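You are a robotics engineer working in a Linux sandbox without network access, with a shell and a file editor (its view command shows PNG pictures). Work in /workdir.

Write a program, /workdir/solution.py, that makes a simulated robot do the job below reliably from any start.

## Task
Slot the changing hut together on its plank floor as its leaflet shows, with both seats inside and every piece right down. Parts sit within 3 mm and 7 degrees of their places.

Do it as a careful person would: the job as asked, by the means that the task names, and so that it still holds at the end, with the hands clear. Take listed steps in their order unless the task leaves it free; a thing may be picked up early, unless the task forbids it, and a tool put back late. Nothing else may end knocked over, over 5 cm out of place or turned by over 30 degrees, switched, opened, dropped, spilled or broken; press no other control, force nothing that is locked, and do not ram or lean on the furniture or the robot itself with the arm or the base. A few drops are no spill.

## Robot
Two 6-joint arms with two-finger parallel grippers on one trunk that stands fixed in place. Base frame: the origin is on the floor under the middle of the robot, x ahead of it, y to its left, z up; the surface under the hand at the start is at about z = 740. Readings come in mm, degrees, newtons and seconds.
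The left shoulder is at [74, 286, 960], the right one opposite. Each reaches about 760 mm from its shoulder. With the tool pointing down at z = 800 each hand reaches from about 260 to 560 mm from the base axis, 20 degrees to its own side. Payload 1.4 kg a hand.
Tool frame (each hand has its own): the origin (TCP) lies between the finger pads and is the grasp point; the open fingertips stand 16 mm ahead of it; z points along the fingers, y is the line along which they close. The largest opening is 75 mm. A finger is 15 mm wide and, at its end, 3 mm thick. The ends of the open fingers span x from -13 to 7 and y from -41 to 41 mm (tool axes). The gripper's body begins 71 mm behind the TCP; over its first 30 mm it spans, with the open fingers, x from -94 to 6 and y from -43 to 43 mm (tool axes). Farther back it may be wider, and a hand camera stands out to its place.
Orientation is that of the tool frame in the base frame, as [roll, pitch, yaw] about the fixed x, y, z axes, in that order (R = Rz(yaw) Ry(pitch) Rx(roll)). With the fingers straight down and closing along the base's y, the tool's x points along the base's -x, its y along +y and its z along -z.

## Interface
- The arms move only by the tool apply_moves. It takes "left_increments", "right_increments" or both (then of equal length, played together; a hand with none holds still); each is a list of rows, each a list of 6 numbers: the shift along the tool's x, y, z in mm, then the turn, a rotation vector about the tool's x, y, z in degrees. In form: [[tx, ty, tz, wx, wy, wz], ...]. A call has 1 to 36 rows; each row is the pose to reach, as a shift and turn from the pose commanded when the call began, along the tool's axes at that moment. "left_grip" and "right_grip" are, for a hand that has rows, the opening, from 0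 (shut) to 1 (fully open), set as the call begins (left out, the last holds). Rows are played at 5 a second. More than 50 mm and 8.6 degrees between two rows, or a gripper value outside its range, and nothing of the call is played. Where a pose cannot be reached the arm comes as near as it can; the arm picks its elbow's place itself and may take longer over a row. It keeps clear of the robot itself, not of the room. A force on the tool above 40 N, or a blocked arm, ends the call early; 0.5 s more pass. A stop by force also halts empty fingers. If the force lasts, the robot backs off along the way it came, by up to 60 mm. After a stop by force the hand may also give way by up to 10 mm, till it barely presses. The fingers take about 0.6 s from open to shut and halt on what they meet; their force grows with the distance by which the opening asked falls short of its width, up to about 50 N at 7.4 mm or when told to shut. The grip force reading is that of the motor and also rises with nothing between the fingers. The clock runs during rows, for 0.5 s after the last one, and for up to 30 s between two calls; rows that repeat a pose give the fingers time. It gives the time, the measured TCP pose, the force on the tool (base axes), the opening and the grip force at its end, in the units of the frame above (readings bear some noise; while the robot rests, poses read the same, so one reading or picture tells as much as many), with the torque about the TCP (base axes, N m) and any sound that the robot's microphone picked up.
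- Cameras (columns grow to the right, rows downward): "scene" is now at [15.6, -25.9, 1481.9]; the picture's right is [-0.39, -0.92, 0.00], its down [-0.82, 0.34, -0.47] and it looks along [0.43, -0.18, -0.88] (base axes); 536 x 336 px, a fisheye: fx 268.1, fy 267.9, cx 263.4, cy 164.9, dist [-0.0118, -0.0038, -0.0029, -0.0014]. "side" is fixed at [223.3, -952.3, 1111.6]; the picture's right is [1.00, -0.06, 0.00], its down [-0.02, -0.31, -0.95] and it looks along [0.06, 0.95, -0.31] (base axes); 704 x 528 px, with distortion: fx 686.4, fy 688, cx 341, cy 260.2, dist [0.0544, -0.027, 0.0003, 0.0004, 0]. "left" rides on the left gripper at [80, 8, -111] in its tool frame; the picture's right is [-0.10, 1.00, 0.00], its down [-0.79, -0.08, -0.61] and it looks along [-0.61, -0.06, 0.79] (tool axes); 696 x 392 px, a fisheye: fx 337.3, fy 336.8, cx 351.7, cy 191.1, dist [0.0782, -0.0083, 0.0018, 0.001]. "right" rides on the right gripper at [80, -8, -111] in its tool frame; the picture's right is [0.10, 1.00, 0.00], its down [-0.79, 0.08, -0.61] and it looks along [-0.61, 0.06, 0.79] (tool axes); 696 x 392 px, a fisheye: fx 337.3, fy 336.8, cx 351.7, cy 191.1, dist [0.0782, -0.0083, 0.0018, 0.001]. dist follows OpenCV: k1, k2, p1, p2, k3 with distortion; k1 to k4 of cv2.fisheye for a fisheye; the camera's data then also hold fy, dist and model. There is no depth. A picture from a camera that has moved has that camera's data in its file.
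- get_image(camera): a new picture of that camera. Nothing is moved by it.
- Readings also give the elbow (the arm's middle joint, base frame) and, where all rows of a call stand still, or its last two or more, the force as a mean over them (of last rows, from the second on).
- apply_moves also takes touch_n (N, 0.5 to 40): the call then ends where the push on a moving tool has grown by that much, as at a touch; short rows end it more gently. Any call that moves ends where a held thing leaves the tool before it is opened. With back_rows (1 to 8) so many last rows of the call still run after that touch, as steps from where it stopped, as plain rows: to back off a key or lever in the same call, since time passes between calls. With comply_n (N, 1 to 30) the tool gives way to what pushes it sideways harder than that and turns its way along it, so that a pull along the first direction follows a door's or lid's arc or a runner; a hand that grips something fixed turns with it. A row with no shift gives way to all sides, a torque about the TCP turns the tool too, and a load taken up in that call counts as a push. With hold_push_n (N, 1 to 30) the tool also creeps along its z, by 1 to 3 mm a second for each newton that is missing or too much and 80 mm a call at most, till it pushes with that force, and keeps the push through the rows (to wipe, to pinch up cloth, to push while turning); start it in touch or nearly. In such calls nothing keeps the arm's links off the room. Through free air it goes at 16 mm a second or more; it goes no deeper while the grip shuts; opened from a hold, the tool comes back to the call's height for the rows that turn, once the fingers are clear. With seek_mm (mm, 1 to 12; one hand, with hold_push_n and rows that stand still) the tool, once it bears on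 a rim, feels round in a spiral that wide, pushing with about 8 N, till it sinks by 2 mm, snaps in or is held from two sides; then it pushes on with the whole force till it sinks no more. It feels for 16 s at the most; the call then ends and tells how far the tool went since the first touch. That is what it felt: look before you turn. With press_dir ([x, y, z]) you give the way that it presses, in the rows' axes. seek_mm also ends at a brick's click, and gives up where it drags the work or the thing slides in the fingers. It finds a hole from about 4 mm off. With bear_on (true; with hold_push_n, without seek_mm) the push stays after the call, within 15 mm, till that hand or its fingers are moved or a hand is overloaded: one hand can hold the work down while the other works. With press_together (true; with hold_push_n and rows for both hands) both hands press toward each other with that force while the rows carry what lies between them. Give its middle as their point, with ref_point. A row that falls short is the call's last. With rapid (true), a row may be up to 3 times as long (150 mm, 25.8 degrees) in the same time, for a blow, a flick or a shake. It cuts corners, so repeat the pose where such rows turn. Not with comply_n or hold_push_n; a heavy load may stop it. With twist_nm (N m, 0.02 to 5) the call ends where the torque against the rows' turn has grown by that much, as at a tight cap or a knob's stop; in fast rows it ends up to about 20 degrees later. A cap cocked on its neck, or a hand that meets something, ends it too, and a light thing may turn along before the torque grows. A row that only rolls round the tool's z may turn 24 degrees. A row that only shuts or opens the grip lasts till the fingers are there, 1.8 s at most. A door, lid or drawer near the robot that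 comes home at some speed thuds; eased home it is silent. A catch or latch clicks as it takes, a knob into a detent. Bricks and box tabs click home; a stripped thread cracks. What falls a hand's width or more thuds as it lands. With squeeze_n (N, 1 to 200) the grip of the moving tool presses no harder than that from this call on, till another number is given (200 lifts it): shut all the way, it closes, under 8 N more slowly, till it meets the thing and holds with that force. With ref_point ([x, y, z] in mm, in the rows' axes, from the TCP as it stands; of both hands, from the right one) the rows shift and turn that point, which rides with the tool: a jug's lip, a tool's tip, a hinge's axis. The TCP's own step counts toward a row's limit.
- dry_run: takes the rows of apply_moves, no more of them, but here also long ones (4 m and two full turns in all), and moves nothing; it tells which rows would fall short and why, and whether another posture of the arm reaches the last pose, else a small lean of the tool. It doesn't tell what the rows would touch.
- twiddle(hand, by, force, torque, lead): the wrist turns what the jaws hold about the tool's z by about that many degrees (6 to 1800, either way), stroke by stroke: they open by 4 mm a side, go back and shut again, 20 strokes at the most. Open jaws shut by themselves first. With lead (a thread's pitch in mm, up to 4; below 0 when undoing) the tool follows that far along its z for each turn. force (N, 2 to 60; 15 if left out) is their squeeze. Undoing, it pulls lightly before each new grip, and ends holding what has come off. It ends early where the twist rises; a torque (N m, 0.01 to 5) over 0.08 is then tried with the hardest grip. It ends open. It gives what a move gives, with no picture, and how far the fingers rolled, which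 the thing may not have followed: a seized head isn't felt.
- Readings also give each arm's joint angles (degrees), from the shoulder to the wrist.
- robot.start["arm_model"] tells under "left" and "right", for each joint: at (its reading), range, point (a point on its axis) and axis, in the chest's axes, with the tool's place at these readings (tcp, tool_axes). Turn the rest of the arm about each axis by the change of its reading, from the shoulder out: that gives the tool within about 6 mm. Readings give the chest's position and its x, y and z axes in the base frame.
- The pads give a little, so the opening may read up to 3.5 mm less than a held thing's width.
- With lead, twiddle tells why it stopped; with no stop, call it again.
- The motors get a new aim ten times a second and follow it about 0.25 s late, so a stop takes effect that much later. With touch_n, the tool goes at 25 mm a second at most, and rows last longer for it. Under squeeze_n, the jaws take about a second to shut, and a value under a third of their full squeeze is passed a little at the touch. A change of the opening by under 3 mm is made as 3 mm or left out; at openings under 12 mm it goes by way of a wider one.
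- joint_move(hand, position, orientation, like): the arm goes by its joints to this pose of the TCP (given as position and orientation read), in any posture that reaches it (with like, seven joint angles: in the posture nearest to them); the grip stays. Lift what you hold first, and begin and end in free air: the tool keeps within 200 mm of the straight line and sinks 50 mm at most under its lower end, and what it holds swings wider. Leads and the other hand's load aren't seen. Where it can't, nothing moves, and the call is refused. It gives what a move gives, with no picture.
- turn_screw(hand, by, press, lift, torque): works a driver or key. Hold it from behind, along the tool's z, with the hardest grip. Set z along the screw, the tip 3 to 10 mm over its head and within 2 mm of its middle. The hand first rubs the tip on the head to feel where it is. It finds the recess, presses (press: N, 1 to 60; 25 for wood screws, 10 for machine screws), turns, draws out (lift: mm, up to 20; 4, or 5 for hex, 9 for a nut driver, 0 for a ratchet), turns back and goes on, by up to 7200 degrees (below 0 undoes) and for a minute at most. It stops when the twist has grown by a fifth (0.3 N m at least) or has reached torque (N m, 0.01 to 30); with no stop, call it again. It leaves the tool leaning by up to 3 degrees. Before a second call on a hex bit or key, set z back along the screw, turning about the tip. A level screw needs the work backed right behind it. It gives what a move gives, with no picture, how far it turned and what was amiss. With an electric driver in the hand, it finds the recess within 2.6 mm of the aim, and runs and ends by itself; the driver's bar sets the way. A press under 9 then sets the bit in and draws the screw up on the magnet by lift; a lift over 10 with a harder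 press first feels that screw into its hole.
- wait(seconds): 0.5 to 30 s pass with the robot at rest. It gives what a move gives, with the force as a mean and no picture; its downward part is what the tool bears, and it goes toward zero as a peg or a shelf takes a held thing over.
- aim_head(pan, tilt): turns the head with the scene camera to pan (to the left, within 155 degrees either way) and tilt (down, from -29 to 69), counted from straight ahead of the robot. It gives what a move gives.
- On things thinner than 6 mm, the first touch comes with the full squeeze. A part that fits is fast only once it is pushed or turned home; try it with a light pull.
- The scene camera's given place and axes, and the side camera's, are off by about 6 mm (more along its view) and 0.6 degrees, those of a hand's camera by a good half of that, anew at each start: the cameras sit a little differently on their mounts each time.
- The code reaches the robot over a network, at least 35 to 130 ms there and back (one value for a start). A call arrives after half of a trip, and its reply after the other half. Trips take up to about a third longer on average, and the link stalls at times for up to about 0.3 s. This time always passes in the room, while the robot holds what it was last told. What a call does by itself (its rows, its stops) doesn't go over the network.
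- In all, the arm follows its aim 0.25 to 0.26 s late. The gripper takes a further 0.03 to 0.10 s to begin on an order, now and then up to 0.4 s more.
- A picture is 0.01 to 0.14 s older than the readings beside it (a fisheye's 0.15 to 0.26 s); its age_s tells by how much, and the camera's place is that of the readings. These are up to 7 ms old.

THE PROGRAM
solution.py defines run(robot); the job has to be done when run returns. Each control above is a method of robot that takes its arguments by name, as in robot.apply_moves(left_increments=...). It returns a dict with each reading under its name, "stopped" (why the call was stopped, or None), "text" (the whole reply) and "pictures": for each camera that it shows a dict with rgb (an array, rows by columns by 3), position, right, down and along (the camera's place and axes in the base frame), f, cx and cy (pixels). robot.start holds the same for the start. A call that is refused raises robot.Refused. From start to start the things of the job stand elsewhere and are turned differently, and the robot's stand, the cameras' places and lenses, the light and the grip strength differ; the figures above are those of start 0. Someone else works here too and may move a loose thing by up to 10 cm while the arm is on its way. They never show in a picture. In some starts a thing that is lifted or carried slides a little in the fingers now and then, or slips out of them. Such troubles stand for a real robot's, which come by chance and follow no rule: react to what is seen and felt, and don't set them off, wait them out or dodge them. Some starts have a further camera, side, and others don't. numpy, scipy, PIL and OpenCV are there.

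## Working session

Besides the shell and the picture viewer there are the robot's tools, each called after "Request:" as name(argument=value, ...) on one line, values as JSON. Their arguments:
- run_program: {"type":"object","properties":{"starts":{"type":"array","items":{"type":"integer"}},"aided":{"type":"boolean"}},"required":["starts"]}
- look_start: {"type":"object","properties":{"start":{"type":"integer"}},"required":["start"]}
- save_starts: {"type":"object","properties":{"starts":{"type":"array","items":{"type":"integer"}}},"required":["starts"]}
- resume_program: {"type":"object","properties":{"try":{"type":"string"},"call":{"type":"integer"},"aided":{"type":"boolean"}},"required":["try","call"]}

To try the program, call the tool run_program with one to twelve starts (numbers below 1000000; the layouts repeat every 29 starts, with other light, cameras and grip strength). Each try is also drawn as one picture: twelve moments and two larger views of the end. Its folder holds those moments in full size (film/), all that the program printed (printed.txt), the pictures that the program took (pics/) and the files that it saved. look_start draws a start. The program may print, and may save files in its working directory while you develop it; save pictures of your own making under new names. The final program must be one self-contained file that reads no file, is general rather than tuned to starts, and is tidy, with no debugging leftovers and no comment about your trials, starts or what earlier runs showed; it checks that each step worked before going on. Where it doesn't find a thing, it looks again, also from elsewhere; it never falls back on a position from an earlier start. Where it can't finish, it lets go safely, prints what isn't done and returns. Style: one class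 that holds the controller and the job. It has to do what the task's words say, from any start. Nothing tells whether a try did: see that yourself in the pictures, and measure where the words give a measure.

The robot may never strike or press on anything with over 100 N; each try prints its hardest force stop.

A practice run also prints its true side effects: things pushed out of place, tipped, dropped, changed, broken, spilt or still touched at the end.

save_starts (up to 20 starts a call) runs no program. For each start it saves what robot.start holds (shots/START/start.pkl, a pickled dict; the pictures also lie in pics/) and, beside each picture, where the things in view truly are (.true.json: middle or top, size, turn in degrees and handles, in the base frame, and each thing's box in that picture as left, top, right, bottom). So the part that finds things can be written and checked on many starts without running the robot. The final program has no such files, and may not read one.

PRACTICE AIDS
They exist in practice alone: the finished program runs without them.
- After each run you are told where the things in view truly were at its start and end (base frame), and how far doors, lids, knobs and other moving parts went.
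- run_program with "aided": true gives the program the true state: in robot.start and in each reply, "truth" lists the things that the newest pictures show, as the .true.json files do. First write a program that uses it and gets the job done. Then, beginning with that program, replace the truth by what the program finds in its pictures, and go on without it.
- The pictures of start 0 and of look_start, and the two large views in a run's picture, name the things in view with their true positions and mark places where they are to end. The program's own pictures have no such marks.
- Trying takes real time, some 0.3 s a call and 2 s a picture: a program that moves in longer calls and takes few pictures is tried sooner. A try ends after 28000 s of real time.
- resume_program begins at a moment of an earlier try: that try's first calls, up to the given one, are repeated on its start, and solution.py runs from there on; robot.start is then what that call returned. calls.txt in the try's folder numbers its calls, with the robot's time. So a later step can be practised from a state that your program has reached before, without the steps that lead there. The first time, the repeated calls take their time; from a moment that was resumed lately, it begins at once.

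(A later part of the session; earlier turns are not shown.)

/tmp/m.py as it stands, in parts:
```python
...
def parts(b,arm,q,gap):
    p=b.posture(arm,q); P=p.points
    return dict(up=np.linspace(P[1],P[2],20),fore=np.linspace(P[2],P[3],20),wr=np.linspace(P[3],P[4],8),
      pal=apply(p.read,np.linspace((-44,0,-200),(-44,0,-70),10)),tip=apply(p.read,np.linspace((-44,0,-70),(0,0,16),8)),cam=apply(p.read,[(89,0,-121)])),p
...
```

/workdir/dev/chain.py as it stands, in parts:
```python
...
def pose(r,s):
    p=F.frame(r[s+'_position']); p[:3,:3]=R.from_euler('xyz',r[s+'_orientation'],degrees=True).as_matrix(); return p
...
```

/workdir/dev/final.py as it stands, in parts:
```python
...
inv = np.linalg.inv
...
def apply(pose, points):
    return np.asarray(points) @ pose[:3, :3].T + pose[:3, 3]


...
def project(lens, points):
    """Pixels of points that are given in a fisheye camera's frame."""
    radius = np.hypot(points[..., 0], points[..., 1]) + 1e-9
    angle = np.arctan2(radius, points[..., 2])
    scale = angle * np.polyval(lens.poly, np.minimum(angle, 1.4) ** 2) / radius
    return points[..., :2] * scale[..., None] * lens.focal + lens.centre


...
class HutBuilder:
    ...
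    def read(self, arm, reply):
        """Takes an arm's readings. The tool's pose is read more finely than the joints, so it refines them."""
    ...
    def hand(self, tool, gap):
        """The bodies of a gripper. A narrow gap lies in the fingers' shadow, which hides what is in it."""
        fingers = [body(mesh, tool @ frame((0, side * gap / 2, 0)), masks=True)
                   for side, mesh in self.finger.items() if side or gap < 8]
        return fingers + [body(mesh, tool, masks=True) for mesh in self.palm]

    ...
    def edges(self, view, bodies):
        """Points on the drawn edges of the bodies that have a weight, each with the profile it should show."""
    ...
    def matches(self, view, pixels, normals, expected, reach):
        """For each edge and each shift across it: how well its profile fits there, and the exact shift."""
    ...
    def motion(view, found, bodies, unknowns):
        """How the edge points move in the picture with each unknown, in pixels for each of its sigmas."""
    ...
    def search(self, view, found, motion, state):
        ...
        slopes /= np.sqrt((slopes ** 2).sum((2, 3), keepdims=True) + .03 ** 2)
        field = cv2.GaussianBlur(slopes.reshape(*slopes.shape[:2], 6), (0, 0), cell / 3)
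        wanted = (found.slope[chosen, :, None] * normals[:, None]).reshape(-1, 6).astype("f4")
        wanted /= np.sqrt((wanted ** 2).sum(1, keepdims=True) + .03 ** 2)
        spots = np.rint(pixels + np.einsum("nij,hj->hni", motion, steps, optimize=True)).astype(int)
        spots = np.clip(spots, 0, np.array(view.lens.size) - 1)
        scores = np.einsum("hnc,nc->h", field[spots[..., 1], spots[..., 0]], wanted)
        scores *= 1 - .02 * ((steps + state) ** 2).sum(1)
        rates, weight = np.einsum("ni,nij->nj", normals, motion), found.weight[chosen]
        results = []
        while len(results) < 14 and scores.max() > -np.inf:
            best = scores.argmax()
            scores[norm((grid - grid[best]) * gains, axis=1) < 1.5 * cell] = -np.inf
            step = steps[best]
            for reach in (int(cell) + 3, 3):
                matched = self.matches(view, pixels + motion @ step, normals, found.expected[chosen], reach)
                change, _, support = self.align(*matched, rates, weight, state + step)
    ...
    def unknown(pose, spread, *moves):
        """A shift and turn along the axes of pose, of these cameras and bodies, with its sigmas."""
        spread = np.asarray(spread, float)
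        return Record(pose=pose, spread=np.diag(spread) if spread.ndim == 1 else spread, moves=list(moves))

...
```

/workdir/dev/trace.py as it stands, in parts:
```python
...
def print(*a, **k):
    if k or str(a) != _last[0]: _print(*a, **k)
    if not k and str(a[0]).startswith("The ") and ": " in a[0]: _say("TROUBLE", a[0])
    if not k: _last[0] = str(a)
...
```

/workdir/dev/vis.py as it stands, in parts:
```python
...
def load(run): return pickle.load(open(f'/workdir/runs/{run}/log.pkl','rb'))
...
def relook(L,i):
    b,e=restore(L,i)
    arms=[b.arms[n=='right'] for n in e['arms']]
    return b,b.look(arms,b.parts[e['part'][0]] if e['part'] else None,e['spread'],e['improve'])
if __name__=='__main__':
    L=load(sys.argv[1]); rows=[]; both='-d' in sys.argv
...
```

View /tmp/v.png

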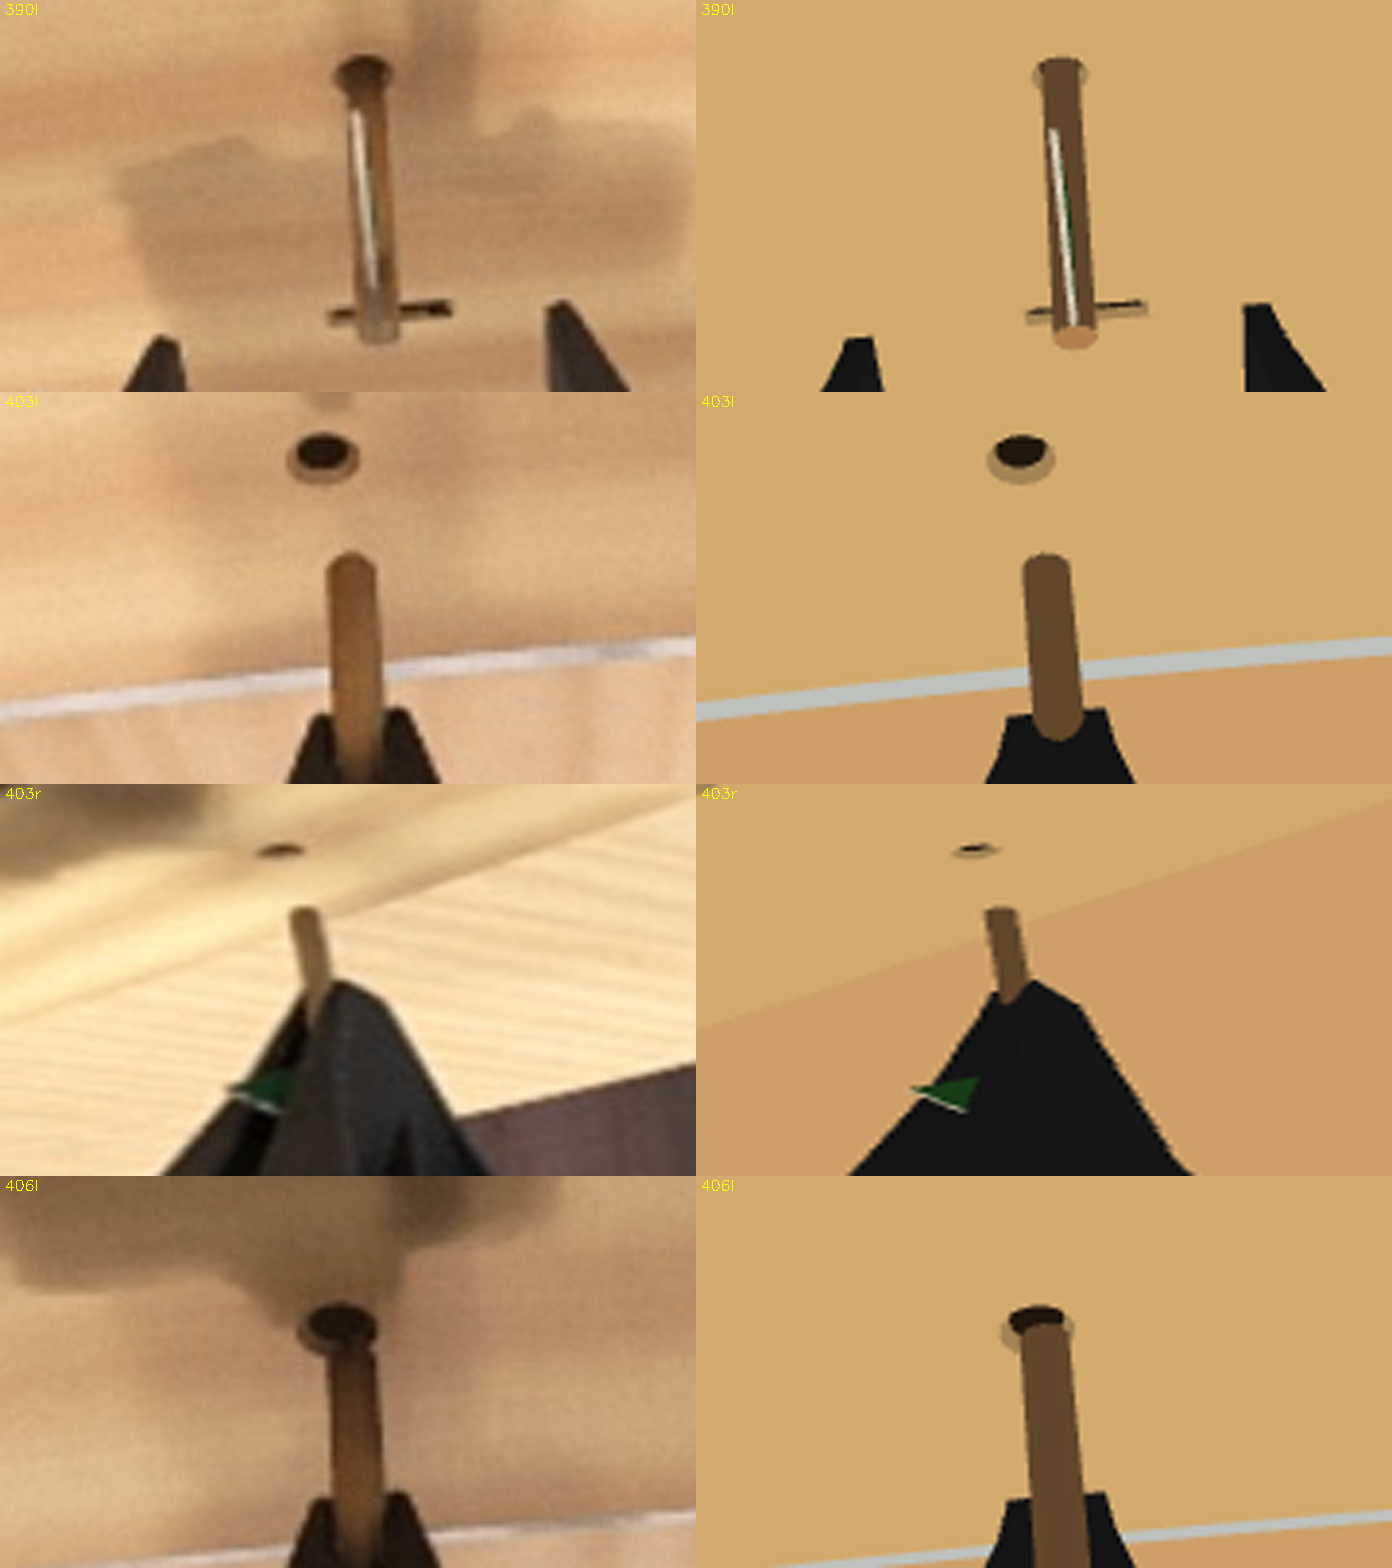

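```bash
cd /workdir; for r in runs/02[2-9]_* runs/030_*; do n=$(grep -c 'PLAN.*flag.*final=False' $r/trace.txt 2>/dev/null); m=$(grep -c 'PLAN.*flag.*final=True' $r/trace.txt 2>/dev/null); echo -n "${r#runs/}:$n/$m "; done; echo; for s in 113 110 94; do awk '/PLAN.*flag/{f=1} f' runs/030_start$s/trace.txt | grep -E 'PLAN|look|TROUBLE|FIND|centre' | sed -E 's/ [lr]\?? [0-9.]+\/[0-9]+,[^[]*\[[^]]*\]//g' | cut -c1-200; echo; done
```

```text
022_start42:1/1 022_start43:0/2 022_start45:0/1 022_start46:0/0 022_start48:0/1 022_start52:0/1 022_start67:1/1 022_start69:0/2 023_start46:/ 024_start0:0/0 025_start0:0/0 026_start46:/ 027_start50:0/1 027_start51:1/2 027_start53:1/1 027_start56:0/1 027_start57:0/1 027_start68:0/0 027_start71:0/1 027_start75:0/2 028_start52:0/0 028_start68:0/0 029_start61:1/1 029_start62:1/8 029_start64:0/2 029_start66:0/1 029_start68:1/2 029_start70:1/1 029_start72:0/3 029_start75:0/1 029_start78:1/1 029_start88:1/2 030_start104:0/1 030_start110:0/2 030_start113:0/3 030_start117:2/0 030_start62:1/1 030_start66:0/1 030_start94:0/3 030_start96:1/1 030_start97:1/1 030_start98:0/1 
[ 1318|2658] PLAN c476 flag left final=True cost 0.3 w6 from [-55.0 292.7  24.9] y90 p26 r0 to [ 30.6  -0.2 151.3] y-90 p28 r0 (2.1s)
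[ 1331|2668]   look#419 c480 | 1.00/46 moved [ 0.0 -0.1  0.1  0.3  0.0 -0.1] togoal [-284.0  -86.6 -136.2    9.5   -0.4 -179.6]
[ 1374|2733]   look#432 c494 | 0.85/428 moved [-0.0  0.5 -0.4 -0.2 -0.3  0.2] togoal [   1.6    0.3  -48.5    2.9    0.5 -179.9]
[ 1374|2737]   look#433 c496 | 1.00/39 inhand [-2.7  0.2 -0.1  0.0  2.0 -0.0] togoal [-4.4 -0.4 28.9 -0.5  2.5  1.0]
[ 1382|2755]   look#436 c500 | 0.83/443 moved [-2.8  0.6 -0.2  0.0  0.3  0.0] togoal [   1.8    0.2  -48.5    3.3    0.4 -179.8]
[ 1382|2766]   look#437 c502 | 0.97/29 inhand [ 0.0  0.0 -0.0  0.0  0.0  0.0] togoal [-0.4 -0.6  8.4  0.1 -0.1 -0.4]
[ 1389|2792]   look#441 c507 | 0.84/429 moved [ 0.2  0.1  0.3 -0.1 -0.2 -0.0] togoal [   1.6    0.3  -48.5    3.0    0.5 -179.9]
[ 1389|2796]   look#442 c509 | 1.00/39 inhand [ 0.0  0.0  0.1  0.0 -0.2  0.0] togoal [-2.2 -0.1 27.1 -0.1  0.1  0.1]
[ 1397|2811]   look#445 c513 | 0.82/444 moved [ 1.5  0.2 -0.1  0.0  0.0  0.1] togoal [   1.7    0.3  -48.5    3.1    0.5 -179.8]
[ 1397|2816]   look#446 c515 | 0.95/20 inhand [ 0.0 -0.1  0.0  0.0  0.0  0.0] togoal [-0.5 -0.1  1.9 -0.3  0.3 -0.0]
[ 1402|2833]   look#448 c518 | 0.82/446 moved [-0.5  0.1 -0.0 -0.0  0.1 -0.0] togoal [   1.7    0.3  -48.5    3.2    0.5 -179.8]
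[ 1402|2843]   look#449 c520 | 1.00/14 inhand [ 0.0  0.0 -0.0  0.0  0.0  0.0] togoal [ 0.2  0.4  0.6  0.5 -0.3  0.1]
[ 1402|2843]   centre
[ 1410|2865]   look#453 c525 | 0.81/413 moved [-0.1  0.1  0.3 -0.1 -0.1  0.0] togoal [   1.6    0.3  -48.5    3.0    0.6 -179.8]
[ 1410|2869]   look#454 c527 | 0.97/86 moved [-1.1 -0.1 -1.2  0.2  0.2 -0.9] togoal [-0.7  0.4 -0.5  0.7 -0.1 -0.8]
[ 1417|2873] FIND flag
[ 1430|2881]   look#459 c532 | 1.00/48 moved [-0.2  0.1 -0.0 -0.2  0.4 -5.6] togoal [-0.8  0.2 -0.5  0.5  0.3 -6.4]
[ 1430|2881] TROUBLE The flag: it does not sit right.
[ 1430|2883] PLAN c532 flag right final=True cost 0.0 w6 from [ 29.2  -1.4 150.6] y83 p27 r-0 to [ 29.3  -2.0 151.0] y90 p27 r0 (1.9s)
[ 1438|2890]   look#462 c535 | 0.68/53 moved [-0.2  0.3  0.2  0.1 -0.2  0.0] togoal [-0.9  0.5 -0.2  0.6  0.1 -6.3]
[ 1466|2993]   look#471 c545 | 0.78/409 moved [-1.4 -0.6 -0.2  0.2  0.1 -0.1] togoal [   1.7    0.1  -48.5    3.2    0.3 -179.9]
[ 1466|3004]   look#472 c547 | 0.91/23 inhand [-3.3  0.8 -4.2  1.0  1.4  0.3] togoal [-1.1 -0.3  5.1  1.0 -1.3 -7.3]
[ 1474|3038]   look#474 c550 | 0.80/416 moved [ 2.5 -0.3  0.3 -0.0  0.1  0.0] togoal [   1.9    0.2  -48.5    3.4    0.3 -179.9]
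[ 1474|3051]   look#475 c552 | 0.78/18 inhand [ 0.0 -0.0  0.0  0.1 -0.0  0.1] togoal [-1.6  0.2  3.4  0.5  0.6  0.0]
[ 1479|3073]   look#477 c555 | 0.82/412 moved [ 0.5  0.0  0.1 -0.0 -0.0  0.0] togoal [   1.8    0.2  -48.5    3.4    0.4 -179.9]
[ 1479|3087]   look#478 c557 | 0.76/17 inhand [-0.0 -0.0 -0.0  0.1  0.0  0.1] togoal [-1.6  0.3  3.4  0.4  0.6 -0.1]
[ 1484|3110]   look#480 c560 | 0.81/417 moved [ 1.0  0.1  0.0  0.0  0.0 -0.1] togoal [  1.9   0.2 -48.5  -3.5  -0.4 179.9]
[ 1484|3124]   look#481 c562 | 0.76/17 inhand [-0.0 -0.0  0.0  0.1 -0.0  0.1] togoal [-1.5  0.4  3.5  0.4  0.8 -0.1]
[ 1488|3146]   look#483 c565 | 0.82/416 moved [ 0.9  0.1  0.1 -0.0  0.0 -0.0] togoal [  1.9   0.2 -48.5  -3.5  -0.4 179.9]
[ 1488|3157]   look#484 c567 | 0.73/15 inhand [-0.0 -0.1 -0.0  0.1 -0.0  0.1] togoal [-1.4  0.5  3.5  0.5  0.9 -0.2]
[ 1488|3157]   centre
[ 1493|3181]   look#486 c570 | 0.80/415 moved [-1.1  0.0 -0.0 -0.0 -0.0 -0.0] togoal [  1.9   0.2 -48.5  -3.4  -0.4 179.9]
[ 1493|3193]   look#487 c572 | 0.76/17 inhand [-0.0  0.1 -0.0 -0.0 -0.0  0.1] togoal [-1.3 -0.6  4.5  0.3  0.7  0.4]
[ 1502|3212]   look#491 c577 | 0.81/389 moved [ 0.2  0.2  0.2  0.0 -0.1  0.0] togoal [  1.8   0.2 -48.5  -3.3  -0.4 179.9]
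[ 1502|3217]   look#492 c579 | 0.92/101 moved [-0.1  0.2 -0.6 -0.3  2.8 -3.0] togoal [-0.2  0.1 -0.7 -0.3  2.8 -3.0]
[ 1502|3222]   look#493 c581 | 0.94/103 moved [ 0.9  0.3 -4.9 -0.8  2.9 -3.7] togoal [-0.8  0.0 -0.3 -0.5  3.6 -3.2]
[ 1510|3225] FIND flag
[ 1516|3232]   look#497 c585 | 1.00/50 moved [ 0.1 -0.3  0.0 -0.7  0.4 -2.2] togoal [-0.4 -0.0 -0.6 -1.1  3.2 -5.2]
[ 1516|3232] TROUBLE The flag: it does not sit right.
[ 1516|3233] PLAN c585 flag right final=True cost 1.0 w6 from [ 31.0  -2.4 160.7] y84 p30 r2 to [ 30.2  -0.1 161.5] y90 p27 r0 (1.5s)
[ 1525|3242]   look#500 c588 | 1.00/51 moved [-0.1  0.3  0.3  0.5 -0.3  0.6] togoal [-0.6  0.1 -0.3 -0.6  2.9 -4.7]
[ 1547|3371]   look#507 c596 | 0.89/437 moved [-2.9  0.2 -0.3 -0.0 -0.2  0.0] togoal [  1.6   0.2 -48.5  -3.1  -0.4 180.0]
[ 1547|3383]   look#508 c598 | 1.00/46 inhand [-0.3 -0.7 -4.5 -1.4 -0.4 -0.4] togoal [-2.3  0.2  4.3 -1.7  3.4 -3.7]
[ 1553|3411]   look#510 c601 | 0.90/435 moved [ 0.5 -0.3 -0.1  0.0  0.0  0.0] togoal [   1.7    0.2  -48.5    3.1    0.4 -179.9]
[ 1553|3422]   look#511 c603 | 0.98/43 inhand [-0.0  0.1 -0.0 -0.3 -0.0 -0.4] togoal [-2.0  0.0  2.1 -0.3  1.3  0.1]
[ 1558|3443]   look#513 c606 | 0.88/434 moved [ 0.1 -0.0  0.0  0.0 -0.0 -0.0] togoal [   1.6    0.2  -48.5    3.1    0.4 -179.9]
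[ 1558|3454]   look#514 c608 | 0.95/42 inhand [-0.0  0.1 -0.0 -0.0  0.0 -0.3] togoal [-2.2  0.1  2.2  0.2  0.8  0.4]
[ 1558|3454]   centre
[ 1563|3476]   look#516 c611 | 0.89/426 moved [-1.0 -0.1 -0.0  0.0  0.0  0.0] togoal [   1.7    0.2  -48.5    3.1    0.3 -179.9]
[ 1563|3488]   look#517 c613 | 0.91/46 inhand [-0.0  0.0 -0.0  0.1 -0.0 -0.2] togoal [-2.4  0.3  5.4  0.4  0.2 -0.0]
[ 1568|3507]   look#519 c616 | 0.88/429 moved [ 1.0  0.2  0.2 -0.0 -0.0  0.0] togoal [   1.6    0.2  -48.5    3.0    0.4 -179.9]
[ 1568|3516]   look#520 c618 | 0.90/41 inhand [-0.0  0.1 -0.0 -0.1  0.0 -0.2] togoal [-2.2 -0.2  2.2 -0.1  0.0 -0.3]
[ 1572|3533]   look#522 c621 | 0.88/434 moved [ 0.8 -0.0 -0.3  0.0  0.0 -0.0] togoal [   1.6    0.2  -48.5    3.0    0.3 -179.9]
[ 1572|3544]   look#523 c623 | 0.90/42 inhand [-0.0  0.0 -0.0  0.1 -0.0 -0.2] togoal [-2.5  0.1  2.2  0.1  0.1 -0.1]
[ 1581|3566]   look#527 c628 | 0.89/410 moved [ 0.1 -0.1  0.1  0.0 -0.0  0.0] togoal [   1.6    0.1  -48.5    2.9    0.2 -179.9]
[ 1581|3569]   look#528 c630 | 0.99/91 moved [ 0.3 -0.7 -2.4 -0.2  4.0  1.8] togoal [-2.0 -0.1 -0.1  0.0  4.1  1.6]
[ 1588|3572] FIND flag
[ 1594|3578]   look#532 c634 | 1.00/56 moved [ 0.1 -0.3 -0.1 -0.4  0.2 -1.2] togoal [-1.6 -0.2 -0.2 -0.4  4.4  0.5]

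[ 1259|2707] PLAN c450 flag left final=True cost 0.0 w6 from [-55.0 292.7  24.9] y90 p21 r0 to [ 29.7  -0.7 151.4] y-90 p23 r-0 (1.9s)
[ 1272|2717]   look#400 c454 | 1.00/46 moved [ 0.1 -0.2  0.3  0.1  0.2 -0.1] togoal [-285.0  -84.3 -136.2   -9.7    0.2  179.5]
[ 1315|2791]   look#413 c468 | 0.84/424 moved [ 0.2  0.2 -0.3 -0.1 -0.3  0.2] togoal [  1.6   0.2 -48.5  -2.9  -0.4 180.0]
[ 1315|2796]   look#414 c470 | 1.00/31 inhand [-3.7 -0.2 -1.1  0.0  1.0 -0.0] togoal [-1.6 -1.5 31.1 -0.3  1.1  1.1]
[ 1323|2812]   look#417 c474 | 0.85/443 moved [-0.9 -0.1 -0.3 -0.0  0.2  0.1] togoal [   1.7    0.3  -48.5    3.1    0.5 -179.9]
[ 1323|2823]   look#418 c476 | 1.00/16 inhand [ 0.0 -0.1 -0.0 -0.0  0.0  0.1] togoal [-0.4 -0.5  3.4 -0.1  0.4  0.0]
[ 1328|2845]   look#420 c479 | 0.84/447 moved [-1.4  0.3  0.1 -0.1 -0.1  0.0] togoal [   1.6    0.3  -48.5    3.0    0.6 -179.9]
[ 1328|2856]   look#421 c481 | 1.00/10 inhand [0.0 0.0 0.0 0.0 0.0 0.0] togoal [ 0.2  0.1  0.7 -0.2 -0.5  0.1]
[ 1328|2856]   centre
[ 1333|2877]   look#423 c484 | 0.84/440 moved [ 0.3  0.2  0.3 -0.0 -0.1  0.0] togoal [   1.6    0.3  -48.5    2.9    0.6 -179.9]
[ 1333|2889]   look#424 c486 | 1.00/9 inhand [0.0 0.0 0.0 0.0 0.0 0.0] togoal [-0.3  0.1  0.7 -0.1 -0.3  0.1]
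[ 1333|2898]   look#425 c488 | 0.83/445 moved [ 0.1  0.0 -0.0  0.0  0.0  0.0] togoal [   1.6    0.3  -48.5    2.9    0.6 -179.8]
[ 1333|2906]   look#426 c490 | 1.00/10 inhand [0.0 0.0 0.0 0.0 0.0 0.0] togoal [-0.2  0.1  0.7 -0.1 -0.3  0.1]
[ 1341|2923]   look#428 c493 | 0.83/444 moved [ 0.3 -0.1 -0.1  0.1  0.1  0.0] togoal [   1.6    0.3  -48.5    3.0    0.5 -179.8]
[ 1341|2933]   look#429 c495 | 1.00/11 inhand [0.0 0.0 0.0 0.0 0.0 0.0] togoal [-0.2  0.1  0.7 -0.0 -0.3 -0.2]
[ 1346|2952]   look#431 c498 | 0.85/400 moved [ 1.1  0.0 -0.6  0.1  0.1  0.1] togoal [   1.7    0.2  -48.5    3.2    0.4 -179.8]
[ 1346|2968]   look#432 c500 | 0.92/12 inhand [0.0 0.0 0.0 0.0 0.0 0.0] togoal [-0.9  0.3  0.8 -0.0 -0.4  0.0]
[ 1355|2991]   look#436 c505 | 0.83/383 moved [ 0.0  0.1  0.0 -0.0  0.1 -0.0] togoal [   1.8    0.2  -48.5    3.3    0.4 -179.8]
[ 1355|2995]   look#437 c507 | 0.99/86 moved [-0.6  0.4 -0.5  1.4  3.5 -1.2] togoal [-0.9  0.3  0.1  1.4  3.0 -1.2]
[ 1364|2999] FIND flag
[ 1377|3009]   look#442 c512 | 0.91/53 moved [ 0.1  0.3 -0.0 -0.2  0.5 -3.6] togoal [-0.8  0.2  0.1  1.1  3.6 -4.7]
[ 1377|3009] TROUBLE The flag: it does not sit right.
[ 1377|3011] PLAN c512 flag left final=True cost 1.0 w6 from [ 29.0  -3.3 160.5] y-95 p19 r1 to [ 29.8  -1.2 160.5] y-90 p23 r0 (1.9s)
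[ 1393|3022]   look#446 c516 | 1.00/41 moved [ 0.1 -0.2  0.1 -0.1 -0.0  0.2] togoal [-0.8  0.3  0.2  1.0  3.6 -4.5]
[ 1415|3099]   look#453 c524 | 0.81/460 moved [-0.4 -0.0  0.8  0.0 -0.3 -0.0] togoal [   1.6    0.2  -48.5    2.9    0.3 -179.8]
[ 1415|3110]   look#454 c526 | 1.00/23 inhand [-3.7 -0.1 -2.7  0.1  3.9 -0.1] togoal [-1.2 -0.2  3.6  0.9  7.5 -4.6]
[ 1424|3141]   look#456 c529 | 0.81/442 moved [-2.5  0.1  0.0 -0.1  0.0 -0.0] togoal [   1.6    0.2  -48.5    2.9    0.4 -179.9]
[ 1424|3154]   look#457 c531 | 0.88/26 inhand [-0.0  0.0 -0.0 -0.0 -0.0 -0.0] togoal [-0.9  0.4  3.2  0.8 -0.8 -0.0]
[ 1428|3177]   look#459 c534 | 0.81/441 moved [-0.4  0.1  0.1 -0.0 -0.0  0.0] togoal [   1.6    0.3  -48.5    2.9    0.5 -179.8]
[ 1428|3189]   look#460 c536 | 0.92/25 inhand [-0.0 -0.0 -0.0 -0.0 -0.0  0.0] togoal [-0.8  0.4  3.3  0.5 -0.7  0.4]
[ 1433|3211]   look#462 c539 | 0.81/448 moved [-0.3  0.0 -0.0 -0.0  0.0 -0.0] togoal [   1.6    0.3  -48.5    2.9    0.5 -179.9]
[ 1433|3223]   look#463 c541 | 0.96/26 inhand [ 0.0 -0.0  0.0 -0.0  0.0  0.0] togoal [-0.7  0.4  3.3  0.5 -0.7  0.3]
[ 1439|3244]   look#465 c544 | 0.81/449 moved [-0.4  0.0  0.0 -0.0 -0.0 -0.0] togoal [   1.6    0.3  -48.5    2.9    0.6 -179.9]
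[ 1439|3256]   look#466 c546 | 0.85/26 inhand [-0.0 -0.0 -0.0  0.0 -0.0 -0.0] togoal [-0.6  0.4  3.3  0.5 -0.8  0.3]
[ 1439|3256]   centre
[ 1444|3281]   look#468 c549 | 0.82/451 moved [ 0.8  0.0  0.0 -0.0 -0.0  0.0] togoal [   1.6    0.3  -48.5    2.9    0.6 -179.9]
[ 1444|3297]   look#469 c551 | 1.00/26 inhand [-0.0 -0.0 -0.0 -0.0 -0.0  0.1] togoal [-1.0 -0.3  3.3  0.6 -0.5 -0.6]
[ 1450|3322]   look#471 c554 | 0.81/451 moved [ 1.6 -0.0  0.1 -0.0  0.0 -0.0] togoal [   1.6    0.4  -48.5    2.9    0.7 -179.9]
[ 1450|3339]   look#472 c556 | 0.92/25 inhand [-0.0  0.0 -0.0  0.0 -0.0 -0.0] togoal [-0.7  0.5  3.3  0.5 -0.5 -0.1]
[ 1455|3366]   look#474 c559 | 0.80/441 moved [ 0.3  0.1 -0.0 -0.0 -0.0 -0.0] togoal [   1.6    0.4  -48.5    2.9    0.7 -179.9]
[ 1455|3384]   look#475 c561 | 0.96/26 inhand [-0.0  0.0 -0.0 -0.0 -0.0 -0.0] togoal [-0.8  0.4  3.4  0.3 -0.8  0.0]
[ 1455|3399]   look#476 c563 | 0.80/443 moved [-0.1  0.0  0.0 -0.0  0.0  0.0] togoal [   1.6    0.4  -48.5    2.9    0.7 -179.9]
[ 1455|3415]   look#477 c565 | 0.93/27 inhand [-0.0 -0.0 -0.0 -0.0 -0.0  0.0] togoal [-0.8  0.4  3.4  0.4 -0.8  0.0]
[ 1464|3440]   look#479 c568 | 0.80/445 moved [ 0.8 -0.1  0.1  0.0 -0.0 -0.0] togoal [   1.5    0.3  -48.5    2.8    0.6 -179.9]
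[ 1464|3454]   look#480 c570 | 0.92/26 inhand [-0.0 -0.0 -0.0  0.0 -0.0 -0.0] togoal [-0.8  0.4  3.4  0.2 -0.8 -0.0]
[ 1472|3478]   look#484 c575 | 0.79/414 moved [-0.0 -0.0  0.1  0.0  0.1  0.1] togoal [   1.6    0.3  -48.5    3.0    0.6 -179.8]
[ 1472|3482]   look#485 c577 | 1.00/84 moved [-0.3  0.2 -0.5  1.1  4.0  4.2] togoal [-0.2  0.2 -0.5  1.1  4.0  4.2]
[ 1472|3486]   look#486 c579 | 1.00/85 moved [ 0.1 -0.1 -3.9  0.9  5.0  3.8] togoal [-0.3  0.2 -0.5  1.0  4.1  3.8]
[ 1481|3489] FIND flag
[ 1494|3500]   look#491 c584 | 0.92/49 moved [-0.2  0.0 -0.0 -0.7 -0.9 -1.6] togoal [-0.4 -0.0 -0.6  0.4  3.1  2.6]

[ 1333|2774] PLAN c484 flag left final=True cost 0.0 w6 from [-55.0 292.7  24.9] y90 p21 r0 to [ 30.2  -0.8 151.1] y-90 p23 r0 (1.5s)
[ 1346|2784]   look#416 c488 | 1.00/45 moved [ 0.1 -0.2  0.2  0.2  0.2 -0.1] togoal [-284.6  -86.5 -135.9    9.7   -0.3 -179.5]
[ 1387|2835]   look#429 c502 | 0.79/433 moved [-0.3  0.7  0.4 -0.1 -0.4  0.1] togoal [   1.5    0.2  -48.5    2.8    0.4 -179.9]
[ 1387|2844]   look#430 c504 | 1.00/32 inhand [-0.1 -0.0 -1.8 -0.1 -0.7  0.0] togoal [-5.3 -1.4 30.9 -0.2 -0.3  0.6]
[ 1395|2860]   look#433 c508 | 0.82/452 moved [ 0.2  0.0 -0.1 -0.2  0.1 -0.0] togoal [   1.6    0.3  -48.5    3.0    0.6 -179.9]
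[ 1395|2871]   look#434 c510 | 1.00/14 inhand [-0.0 -0.1 -0.0  0.1 -0.0 -0.0] togoal [-0.1 -0.7  3.8 -0.1  0.1  0.3]
[ 1400|2891]   look#436 c513 | 0.82/451 moved [-2.1  0.0  0.0  0.1 -0.0  0.1] togoal [   1.6    0.3  -48.5    3.0    0.5 -179.8]
[ 1400|2900]   look#437 c515 | 1.00/10 inhand [ 0.0 -0.0  0.0  0.0  0.0  0.0] togoal [ 0.3 -0.2  1.1  0.1 -0.6 -0.0]
[ 1400|2900]   centre
[ 1406|2923]   look#439 c518 | 0.81/453 moved [ 0.2  0.1 -0.0 -0.1 -0.0 -0.0] togoal [   1.6    0.3  -48.5    2.9    0.6 -179.8]
[ 1406|2937]   look#440 c520 | 1.00/9 inhand [ 0.0 -0.0  0.0  0.0  0.0  0.0] togoal [-0.3  0.2  1.1  0.2 -0.4  0.0]
[ 1411|2956]   look#442 c523 | 0.81/451 moved [ 0.9  0.1  0.1  0.0  0.0 -0.0] togoal [   1.6    0.3  -48.5    2.9    0.6 -179.8]
[ 1411|2966]   look#443 c525 | 1.00/9 inhand [ 0.0 -0.0  0.0  0.0  0.0  0.0] togoal [-0.1  0.1  1.2  0.3 -0.4 -0.4]
[ 1417|2982]   look#445 c528 | 0.80/448 moved [ 0.8  0.1  0.1 -0.1 -0.0 -0.0] togoal [   1.6    0.4  -48.5    2.9    0.7 -179.8]
[ 1417|2991]   look#446 c530 | 1.00/9 inhand [ 0.0 -0.0  0.0  0.0  0.0  0.0] togoal [-0.5  0.2  1.1  0.3 -0.5  0.1]
[ 1426|3010]   look#450 c535 | 0.80/425 moved [-0.3 -0.1 -0.0 -0.0  0.0 -0.0] togoal [   1.6    0.4  -48.5    3.0    0.7 -179.9]
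[ 1426|3014]   look#451 c537 | 0.99/86 moved [-0.2  0.3 -1.4 -0.1  4.4 -2.0] togoal [-0.4  0.1 -0.4  0.1  3.9 -2.0]
[ 1432|3016] FIND flag
[ 1445|3026]   look#456 c542 | 1.00/42 moved [ 0.2  0.1 -0.0 -0.3 -0.8 -3.8] togoal [-0.4  0.1 -0.4 -0.3  3.1 -5.7]
[ 1445|3026] TROUBLE The flag: it does not sit right.
[ 1445|3028] PLAN c542 flag right final=True cost 0.0 w6 from [ 29.2  -2.8 151.0] y84 p30 r1 to [ 29.0  -1.1 151.6] y90 p27 r0 (2.1s)
[ 1454|3035]   look#459 c545 | 0.89/47 moved [-0.1  0.2  0.4  0.2 -0.4  0.2] togoal [-0.6  0.2 -0.1 -0.2  2.7 -5.6]
[ 1477|3082]   look#466 c553 | 0.82/418 moved [-0.3 -0.6 -0.3  0.1  0.3 -0.0] togoal [   1.8    0.3  -48.5    3.4    0.6 -179.9]
[ 1477|3095]   look#467 c555 | 0.43/23 inhand [ 0.0  0.0 -0.0  0.0  0.0  0.0] togoal [-0.5  0.2  0.6 -0.1  2.8 -5.6]
[ 1477|3106]   look#468 c557 | 0.42/24 inhand [ 0.0  0.0 -0.0  0.0  0.0  0.0] togoal [-0.6  0.3  0.6 -0.1  2.8 -5.6]
[ 1477|3106]   centre
[ 1488|3142]   look#470 c560 | 0.82/500 moved [-0.9 -0.4 -0.2  0.1  0.2 -0.1] togoal [  2.0   0.2 -48.5  -3.7  -0.4 179.9]
[ 1488|3154]   look#471 c562 | 0.42/24 inhand [ 0.0  0.0 -0.0  0.0  0.0  0.0] togoal [ 0.2 -0.4  0.1 -0.5 -0.2  5.6]
[ 1493|3181]   look#473 c565 | 0.82/444 moved [ 2.6  0.1 -0.1  0.0 -0.0  0.0] togoal [  2.0   0.2 -48.5  -3.7  -0.4 179.9]
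[ 1493|3194]   look#474 c567 | 0.36/22 inhand [ 0.0  0.0 -0.0  0.0  0.0  0.0] togoal [-0.3 -0.3 -0.1 -0.2 -0.4  2.1]
[ 1499|3219]   look#476 c570 | 0.82/432 moved [ 0.7 -0.1 -0.1  0.0 -0.1 -0.0] togoal [  1.9   0.2 -48.5  -3.6  -0.4 179.8]
[ 1499|3234]   look#477 c572 | 0.38/24 inhand [ 0.0  0.0 -0.0  0.0  0.0  0.0] togoal [-0.4 -0.2 -0.1 -0.4 -0.2  1.2]
[ 1508|3257]   look#481 c577 | 0.79/391 moved [ 0.1  0.2  0.2  0.0 -0.1 -0.0] togoal [  1.9   0.2 -48.5  -3.5  -0.3 179.8]
[ 1508|3261]   look#482 c579 | 0.96/100 moved [-0.5 -0.0  0.0  1.5  3.3 -6.3] togoal [-0.4  0.4 -0.4  1.2  3.2 -5.2]
[ 1515|3265] FIND flag
[ 1522|3270]   look#486 c583 | 1.00/51 moved [ 0.5 -0.2 -0.0 -0.6 -0.4 -1.5] togoal [-0.2  0.3 -0.5  0.5  2.8 -6.6]
[ 1522|3270] TROUBLE The flag: it does not sit right.
[ 1522|3272] PLAN c583 flag right final=True cost 1.0 w6 from [ 30.2  -1.6 160.5] y83 p30 r-0 to [ 30.4   0.5 161.1] y90 p27 r0 (1.7s)
[ 1530|3279]   look#489 c586 | 0.79/43 moved [-0.0  0.0  0.1  0.1 -0.2 -0.0] togoal [-0.3  0.3 -0.4  0.6  2.6 -6.7]
[ 1553|3351]   look#496 c594 | 0.86/441 moved [-1.3  0.2 -0.1 -0.1 -0.2  0.1] togoal [   1.7    0.2  -48.5    3.1    0.4 -179.9]
[ 1553|3363]   look#497 c596 | 0.86/50 inhand [ 1.8 -0.7  1.5 -1.1  0.8 -0.2] togoal [-1.3  0.2 -2.0 -0.3  1.9 -6.0]
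[ 1553|3363]   centre
[ 1562|3402]   look#499 c599 | 0.86/487 moved [-1.6 -0.2 -0.0  0.0  0.2 -0.1] togoal [  1.8   0.2 -48.5  -3.4  -0.4 179.9]
[ 1562|3413]   look#500 c601 | 0.98/45 inhand [-0.0 -0.2 -0.1 -0.5 -0.0 -0.3] togoal [-0.4 -0.1 -0.6 -0.7 -0.1  6.1]
[ 1568|3441]   look#502 c604 | 0.87/457 moved [ 1.3  0.2  0.1 -0.0 -0.0  0.1] togoal [  1.8   0.2 -48.5  -3.3  -0.5 179.9]
[ 1568|3454]   look#503 c606 | 0.91/45 inhand [-0.0  0.1 -0.0 -0.3 -0.0 -0.2] togoal [-1.2 -0.8 -3.0 -0.5 -0.3  2.7]
[ 1574|3476]   look#505 c609 | 0.87/443 moved [ 0.4  0.0  0.0 -0.0 -0.0  0.0] togoal [  1.7   0.3 -48.5  -3.2  -0.5 180.0]
[ 1574|3486]   look#506 c611 | 0.91/43 inhand [-0.0 -0.0 -0.0 -0.3 -0.0 -0.2] togoal [-1.2 -0.9 -3.4 -0.6 -0.3  1.2]
[ 1582|3505]   look#510 c616 | 0.88/418 moved [ 0.1  0.0  0.2  0.1 -0.1  0.0] togoal [  1.7   0.2 -48.5  -3.1  -0.3 180.0]
[ 1582|3508]   look#511 c618 | 0.99/84 moved [ 0.2  0.9  3.4 -1.4  3.4  3.0] togoal [-0.8 -0.1 -0.5 -2.0  3.1  4.2]
[ 1590|3512] FIND flag
[ 1596|3517]   look#515 c622 | 0.98/43 moved [ 0.0 -0.1  0.0 -0.2 -0.3 -1.5] togoal [-0.8 -0.0 -0.4 -2.2  2.7  2.7]
```

```bash
cd /workdir; ls runs/030_start97; for s in 62 66 96 97 113 104 110 94 98; do echo $s; awk '/PLAN.*flag/{f=1} f' runs/030_start$s/trace.txt | grep -E 'look' | tail -3 | sed -E 's/ [lr]\?? [0-9.]+\/[0-9]+,[^[]*\[[^]]*\]//g' | cut -c1-200 | grep -v -- '-48.5'; done
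```

```text
calls.txt
film
film.png
log.pkl
pics
printed.txt
solution.py
trace.txt
62
[ 1477|3086]   look#478 c558 | 0.89/105 moved [-0.1 -0.1 -0.2 -1.0  2.3  0.0] togoal [-1.7 -0.1 -0.2 -1.1  2.5 -0.1]
[ 1493|3096]   look#482 c562 | 1.00/45 moved [ 0.1  0.3  0.0 -0.0  1.0  2.1] togoal [-1.6 -0.1 -0.2 -1.0  3.5  1.9]
66
[ 1489|3035]   look#459 c531 | 0.99/90 moved [ 0.3 -0.3  0.0  0.4 -0.1  3.6] togoal [ 0.2  0.2 -0.2  0.4 -0.4  4.0]
[ 1512|3050]   look#464 c536 | 0.98/41 moved [ 0.2  0.2 -0.1  0.1 -0.0 -1.0] togoal [ 0.2  0.1 -0.2  0.6 -0.4  3.1]
96
[ 1465|3012]   look#478 c558 | 1.00/102 moved [ 0.7  0.5 -0.9  0.9  2.3 -2.2] togoal [-0.2  0.3 -0.6  0.9  3.1 -2.2]
[ 1480|3022]   look#482 c562 | 0.77/52 moved [-0.2 -0.3 -0.1 -0.5 -0.3 -0.1] togoal [-0.2  0.2 -0.6  0.5  2.9 -2.2]
97
[ 1376|2804]   look#424 c490 | 0.96/114 moved [-0.4 -0.0  0.0  0.3  2.5  4.8] togoal [-1.0 -0.0  0.6  0.3  3.3  4.6]
[ 1393|2815]   look#428 c494 | 0.96/55 moved [-0.2 -0.3 -0.1  1.0  0.1 -1.1] togoal [-0.8 -0.2  0.5  1.2  3.4  3.5]
113
[ 1581|3569]   look#528 c630 | 0.99/91 moved [ 0.3 -0.7 -2.4 -0.2  4.0  1.8] togoal [-2.0 -0.1 -0.1  0.0  4.1  1.6]
[ 1594|3578]   look#532 c634 | 1.00/56 moved [ 0.1 -0.3 -0.1 -0.4  0.2 -1.2] togoal [-1.6 -0.2 -0.2 -0.4  4.4  0.5]
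104
[ 1135|2516]   look#385 c449 | 1.00/87 moved [-0.7  0.7 -0.6 -1.6  2.5  3.0] togoal [ 0.3 -0.3 -0.2 -1.4  2.7  2.8]
[ 1153|2528]   look#390 c454 | 0.98/46 moved [-0.1  0.1 -0.0 -0.2 -0.8 -0.3] togoal [ 0.1 -0.4 -0.2 -1.6  1.9  2.5]
110
[ 1472|3482]   look#485 c577 | 1.00/84 moved [-0.3  0.2 -0.5  1.1  4.0  4.2] togoal [-0.2  0.2 -0.5  1.1  4.0  4.2]
[ 1472|3486]   look#486 c579 | 1.00/85 moved [ 0.1 -0.1 -3.9  0.9  5.0  3.8] togoal [-0.3  0.2 -0.5  1.0  4.1  3.8]
[ 1494|3500]   look#491 c584 | 0.92/49 moved [-0.2  0.0 -0.0 -0.7 -0.9 -1.6] togoal [-0.4 -0.0 -0.6  0.4  3.1  2.6]
94
[ 1582|3508]   look#511 c618 | 0.99/84 moved [ 0.2  0.9  3.4 -1.4  3.4  3.0] togoal [-0.8 -0.1 -0.5 -2.0  3.1  4.2]
[ 1596|3517]   look#515 c622 | 0.98/43 moved [ 0.0 -0.1  0.0 -0.2 -0.3 -1.5] togoal [-0.8 -0.0 -0.4 -2.2  2.7  2.7]
98
[ 1323|2769]   look#409 c478 | 1.00/86 moved [-0.6  0.1 -0.4  0.1 -0.0  1.8] togoal [-0.6 -0.3 -0.4  0.1 -0.1  1.5]
[ 1345|2783]   look#414 c483 | 0.97/38 moved [ 0.2  0.3 -0.0  0.2  0.2  1.0] togoal [-0.4 -0.4 -0.4  0.3  0.1  2.5]
```

```bash
cd /workdir; cat > /tmp/crop.py <<'E'
import sys
exec(open('/workdir/dev/vis.py').read().split("if __name__")[0])
rows=[]
for a in sys.argv[1:]:
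    run,i=a.split(':'); cam=i[-1] if i[-1] in 'lr' else None; i=int(i.rstrip('lr'))
    L=load(run); b,views=relook(L,i); p=b.parts[L['log'][i]['part'][0]]
    for v in views:
        if cam and v.camera[0]!=cam: continue
        px=project(v.lens,apply(inv(v.pose)@p.pose,p.skin)); c=(px.min(0)+px.max(0))/2; r=int(np.ptp(px,axis=0).max()/2+10)
        M=np.array([[175/r,0,175-c[0]*175/r],[0,175/r,175-c[1]*175/r]])
        ims=[cv2.warpAffine(im,M,(350,350),flags=cv2.INTER_CUBIC) for im in (v.rgb,v.drawing)]
        cv2.putText(ims[0],a[-12:],(4,14),0,.5,(255,255,0)); rows.append(np.hstack(ims))
if len(rows)%2: rows.append(rows[0]*0)
cv2.imwrite('/tmp/v.png',np.vstack([np.hstack(rows[i:i+2]) for i in range(0,len(rows),2)])[...,::-1])
E
python /tmp/crop.py 030_start97:428 030_start104:390 030_start110:491 030_start96:482 030_start66:464 030_start113:532
```

```text
(no output)
```

View /tmp/v.png

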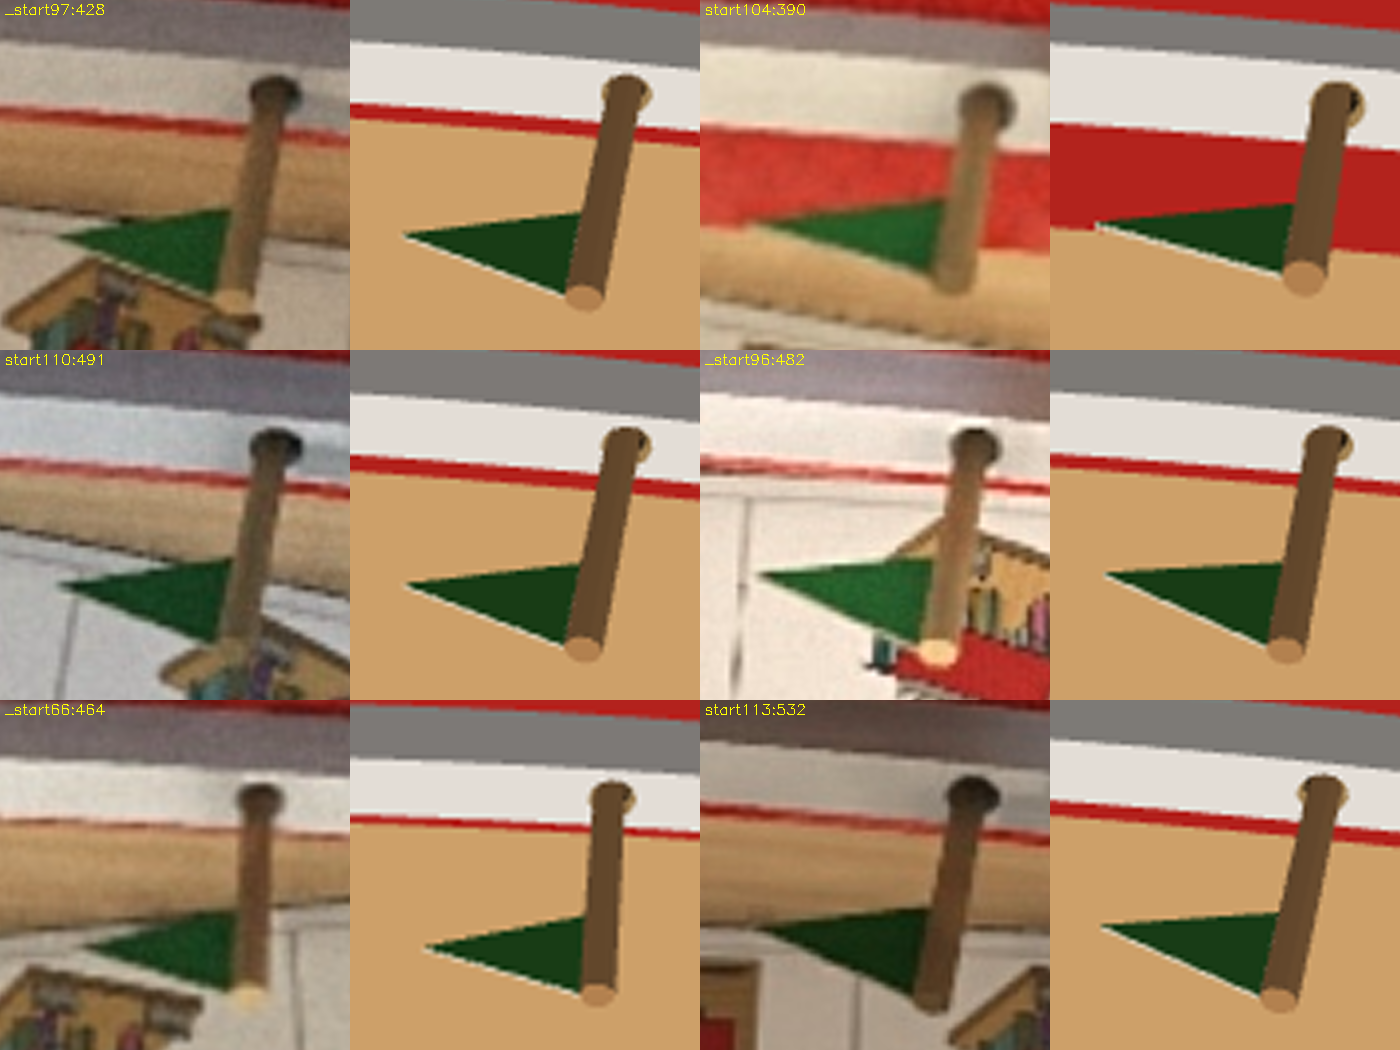

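```bash
cd /workdir; python - <<'E'
import json,glob
for f in glob.glob('shots/0/pics/*.true.json')[:4]:
    d=json.load(open(f)); d=d['things'] if 'things' in d else list(d.values())[0]
    for t in d:
        if 'flag' in t['name']: print(t)
E
cat > /tmp/flagcal.py <<'E'
import sys,glob
exec(open('/workdir/dev/vis.py').read().split("if __name__")[0])
# collect views of the free flag
V=[]
for d in sorted(glob.glob('/workdir/runs/030_*')+glob.glob('/workdir/runs/029_*')):
    run=d.split('/')[-1]; L=load(run)
    idx=[i for i,e in enumerate(L['log']) if e['kind']=='look' and e['part']==[13] and not any(a['part'] for a in e['state']['arms'])]
    for i in idx[-2:]:
        b,views=relook(L,i); p=b.parts[13]
        if p.score<.85: continue
        for v in views:
            bodies=[b.board,b.beam]+[q for q in b.parts if q.pose is not None]+[x for a in b.arms for x in b.hand(a.tool,a.gap)]
            for q in bodies: q.weight=0
            p.weight=1
            f=b.edges(v,bodies)
            if len(f.body)<15: continue
            q,pl=b.matches(v,f.pixels,f.normals,f.expected,3)
            j=(q*np.exp(-pl**2/4)).argmax(1); r=pl[np.arange(len(j)),j]; w=q[np.arange(len(j)),j]
            u=b.unknown(p.pose,np.ones(6),p)
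            M=np.einsum("ni,nij->nj",f.normals,b.motion(v,f,bodies,[u]))
            V.append(dict(run=run,i=i,cam=v.camera,P=apply(inv(p.pose),f.points),r=r,w=w,M=M,eye=apply(inv(p.pose),v.pose[:3,3])))
pickle.dump(V,open('/tmp/flagV.pkl','wb')); print(len(V))
E
time python /tmp/flagcal.py
```

```text
{'name': 'pennant flag', 'centre': [305.0, 175.0, 779.0], 'size': [33.0, 6.0, 62.0], 'yaw': 90.0, 'tilt': 4, 'foot_top_z': [747.0, 811.0], 'box': [347, 225, 350, 234]}
{'name': 'pennant flag', 'centre': [305.0, 175.0, 779.0], 'size': [33.0, 6.0, 62.0], 'yaw': 90.0, 'tilt': 4, 'foot_top_z': [747.0, 811.0]}
{'name': 'pennant flag', 'centre': [305.0, 175.0, 779.0], 'size': [33.0, 6.0, 62.0], 'yaw': 90.0, 'tilt': 4, 'foot_top_z': [747.0, 811.0], 'box': [628, 80, 662, 104]}
{'name': 'pennant flag', 'centre': [305.0, 175.0, 779.0], 'size': [33.0, 6.0, 62.0], 'yaw': 90.0, 'tilt': 4, 'foot_top_z': [747.0, 811.0], 'box': [457, 69, 509, 97]}
53
real	1m20.652s
user	1m19.205s
sys	0m1.556s
```

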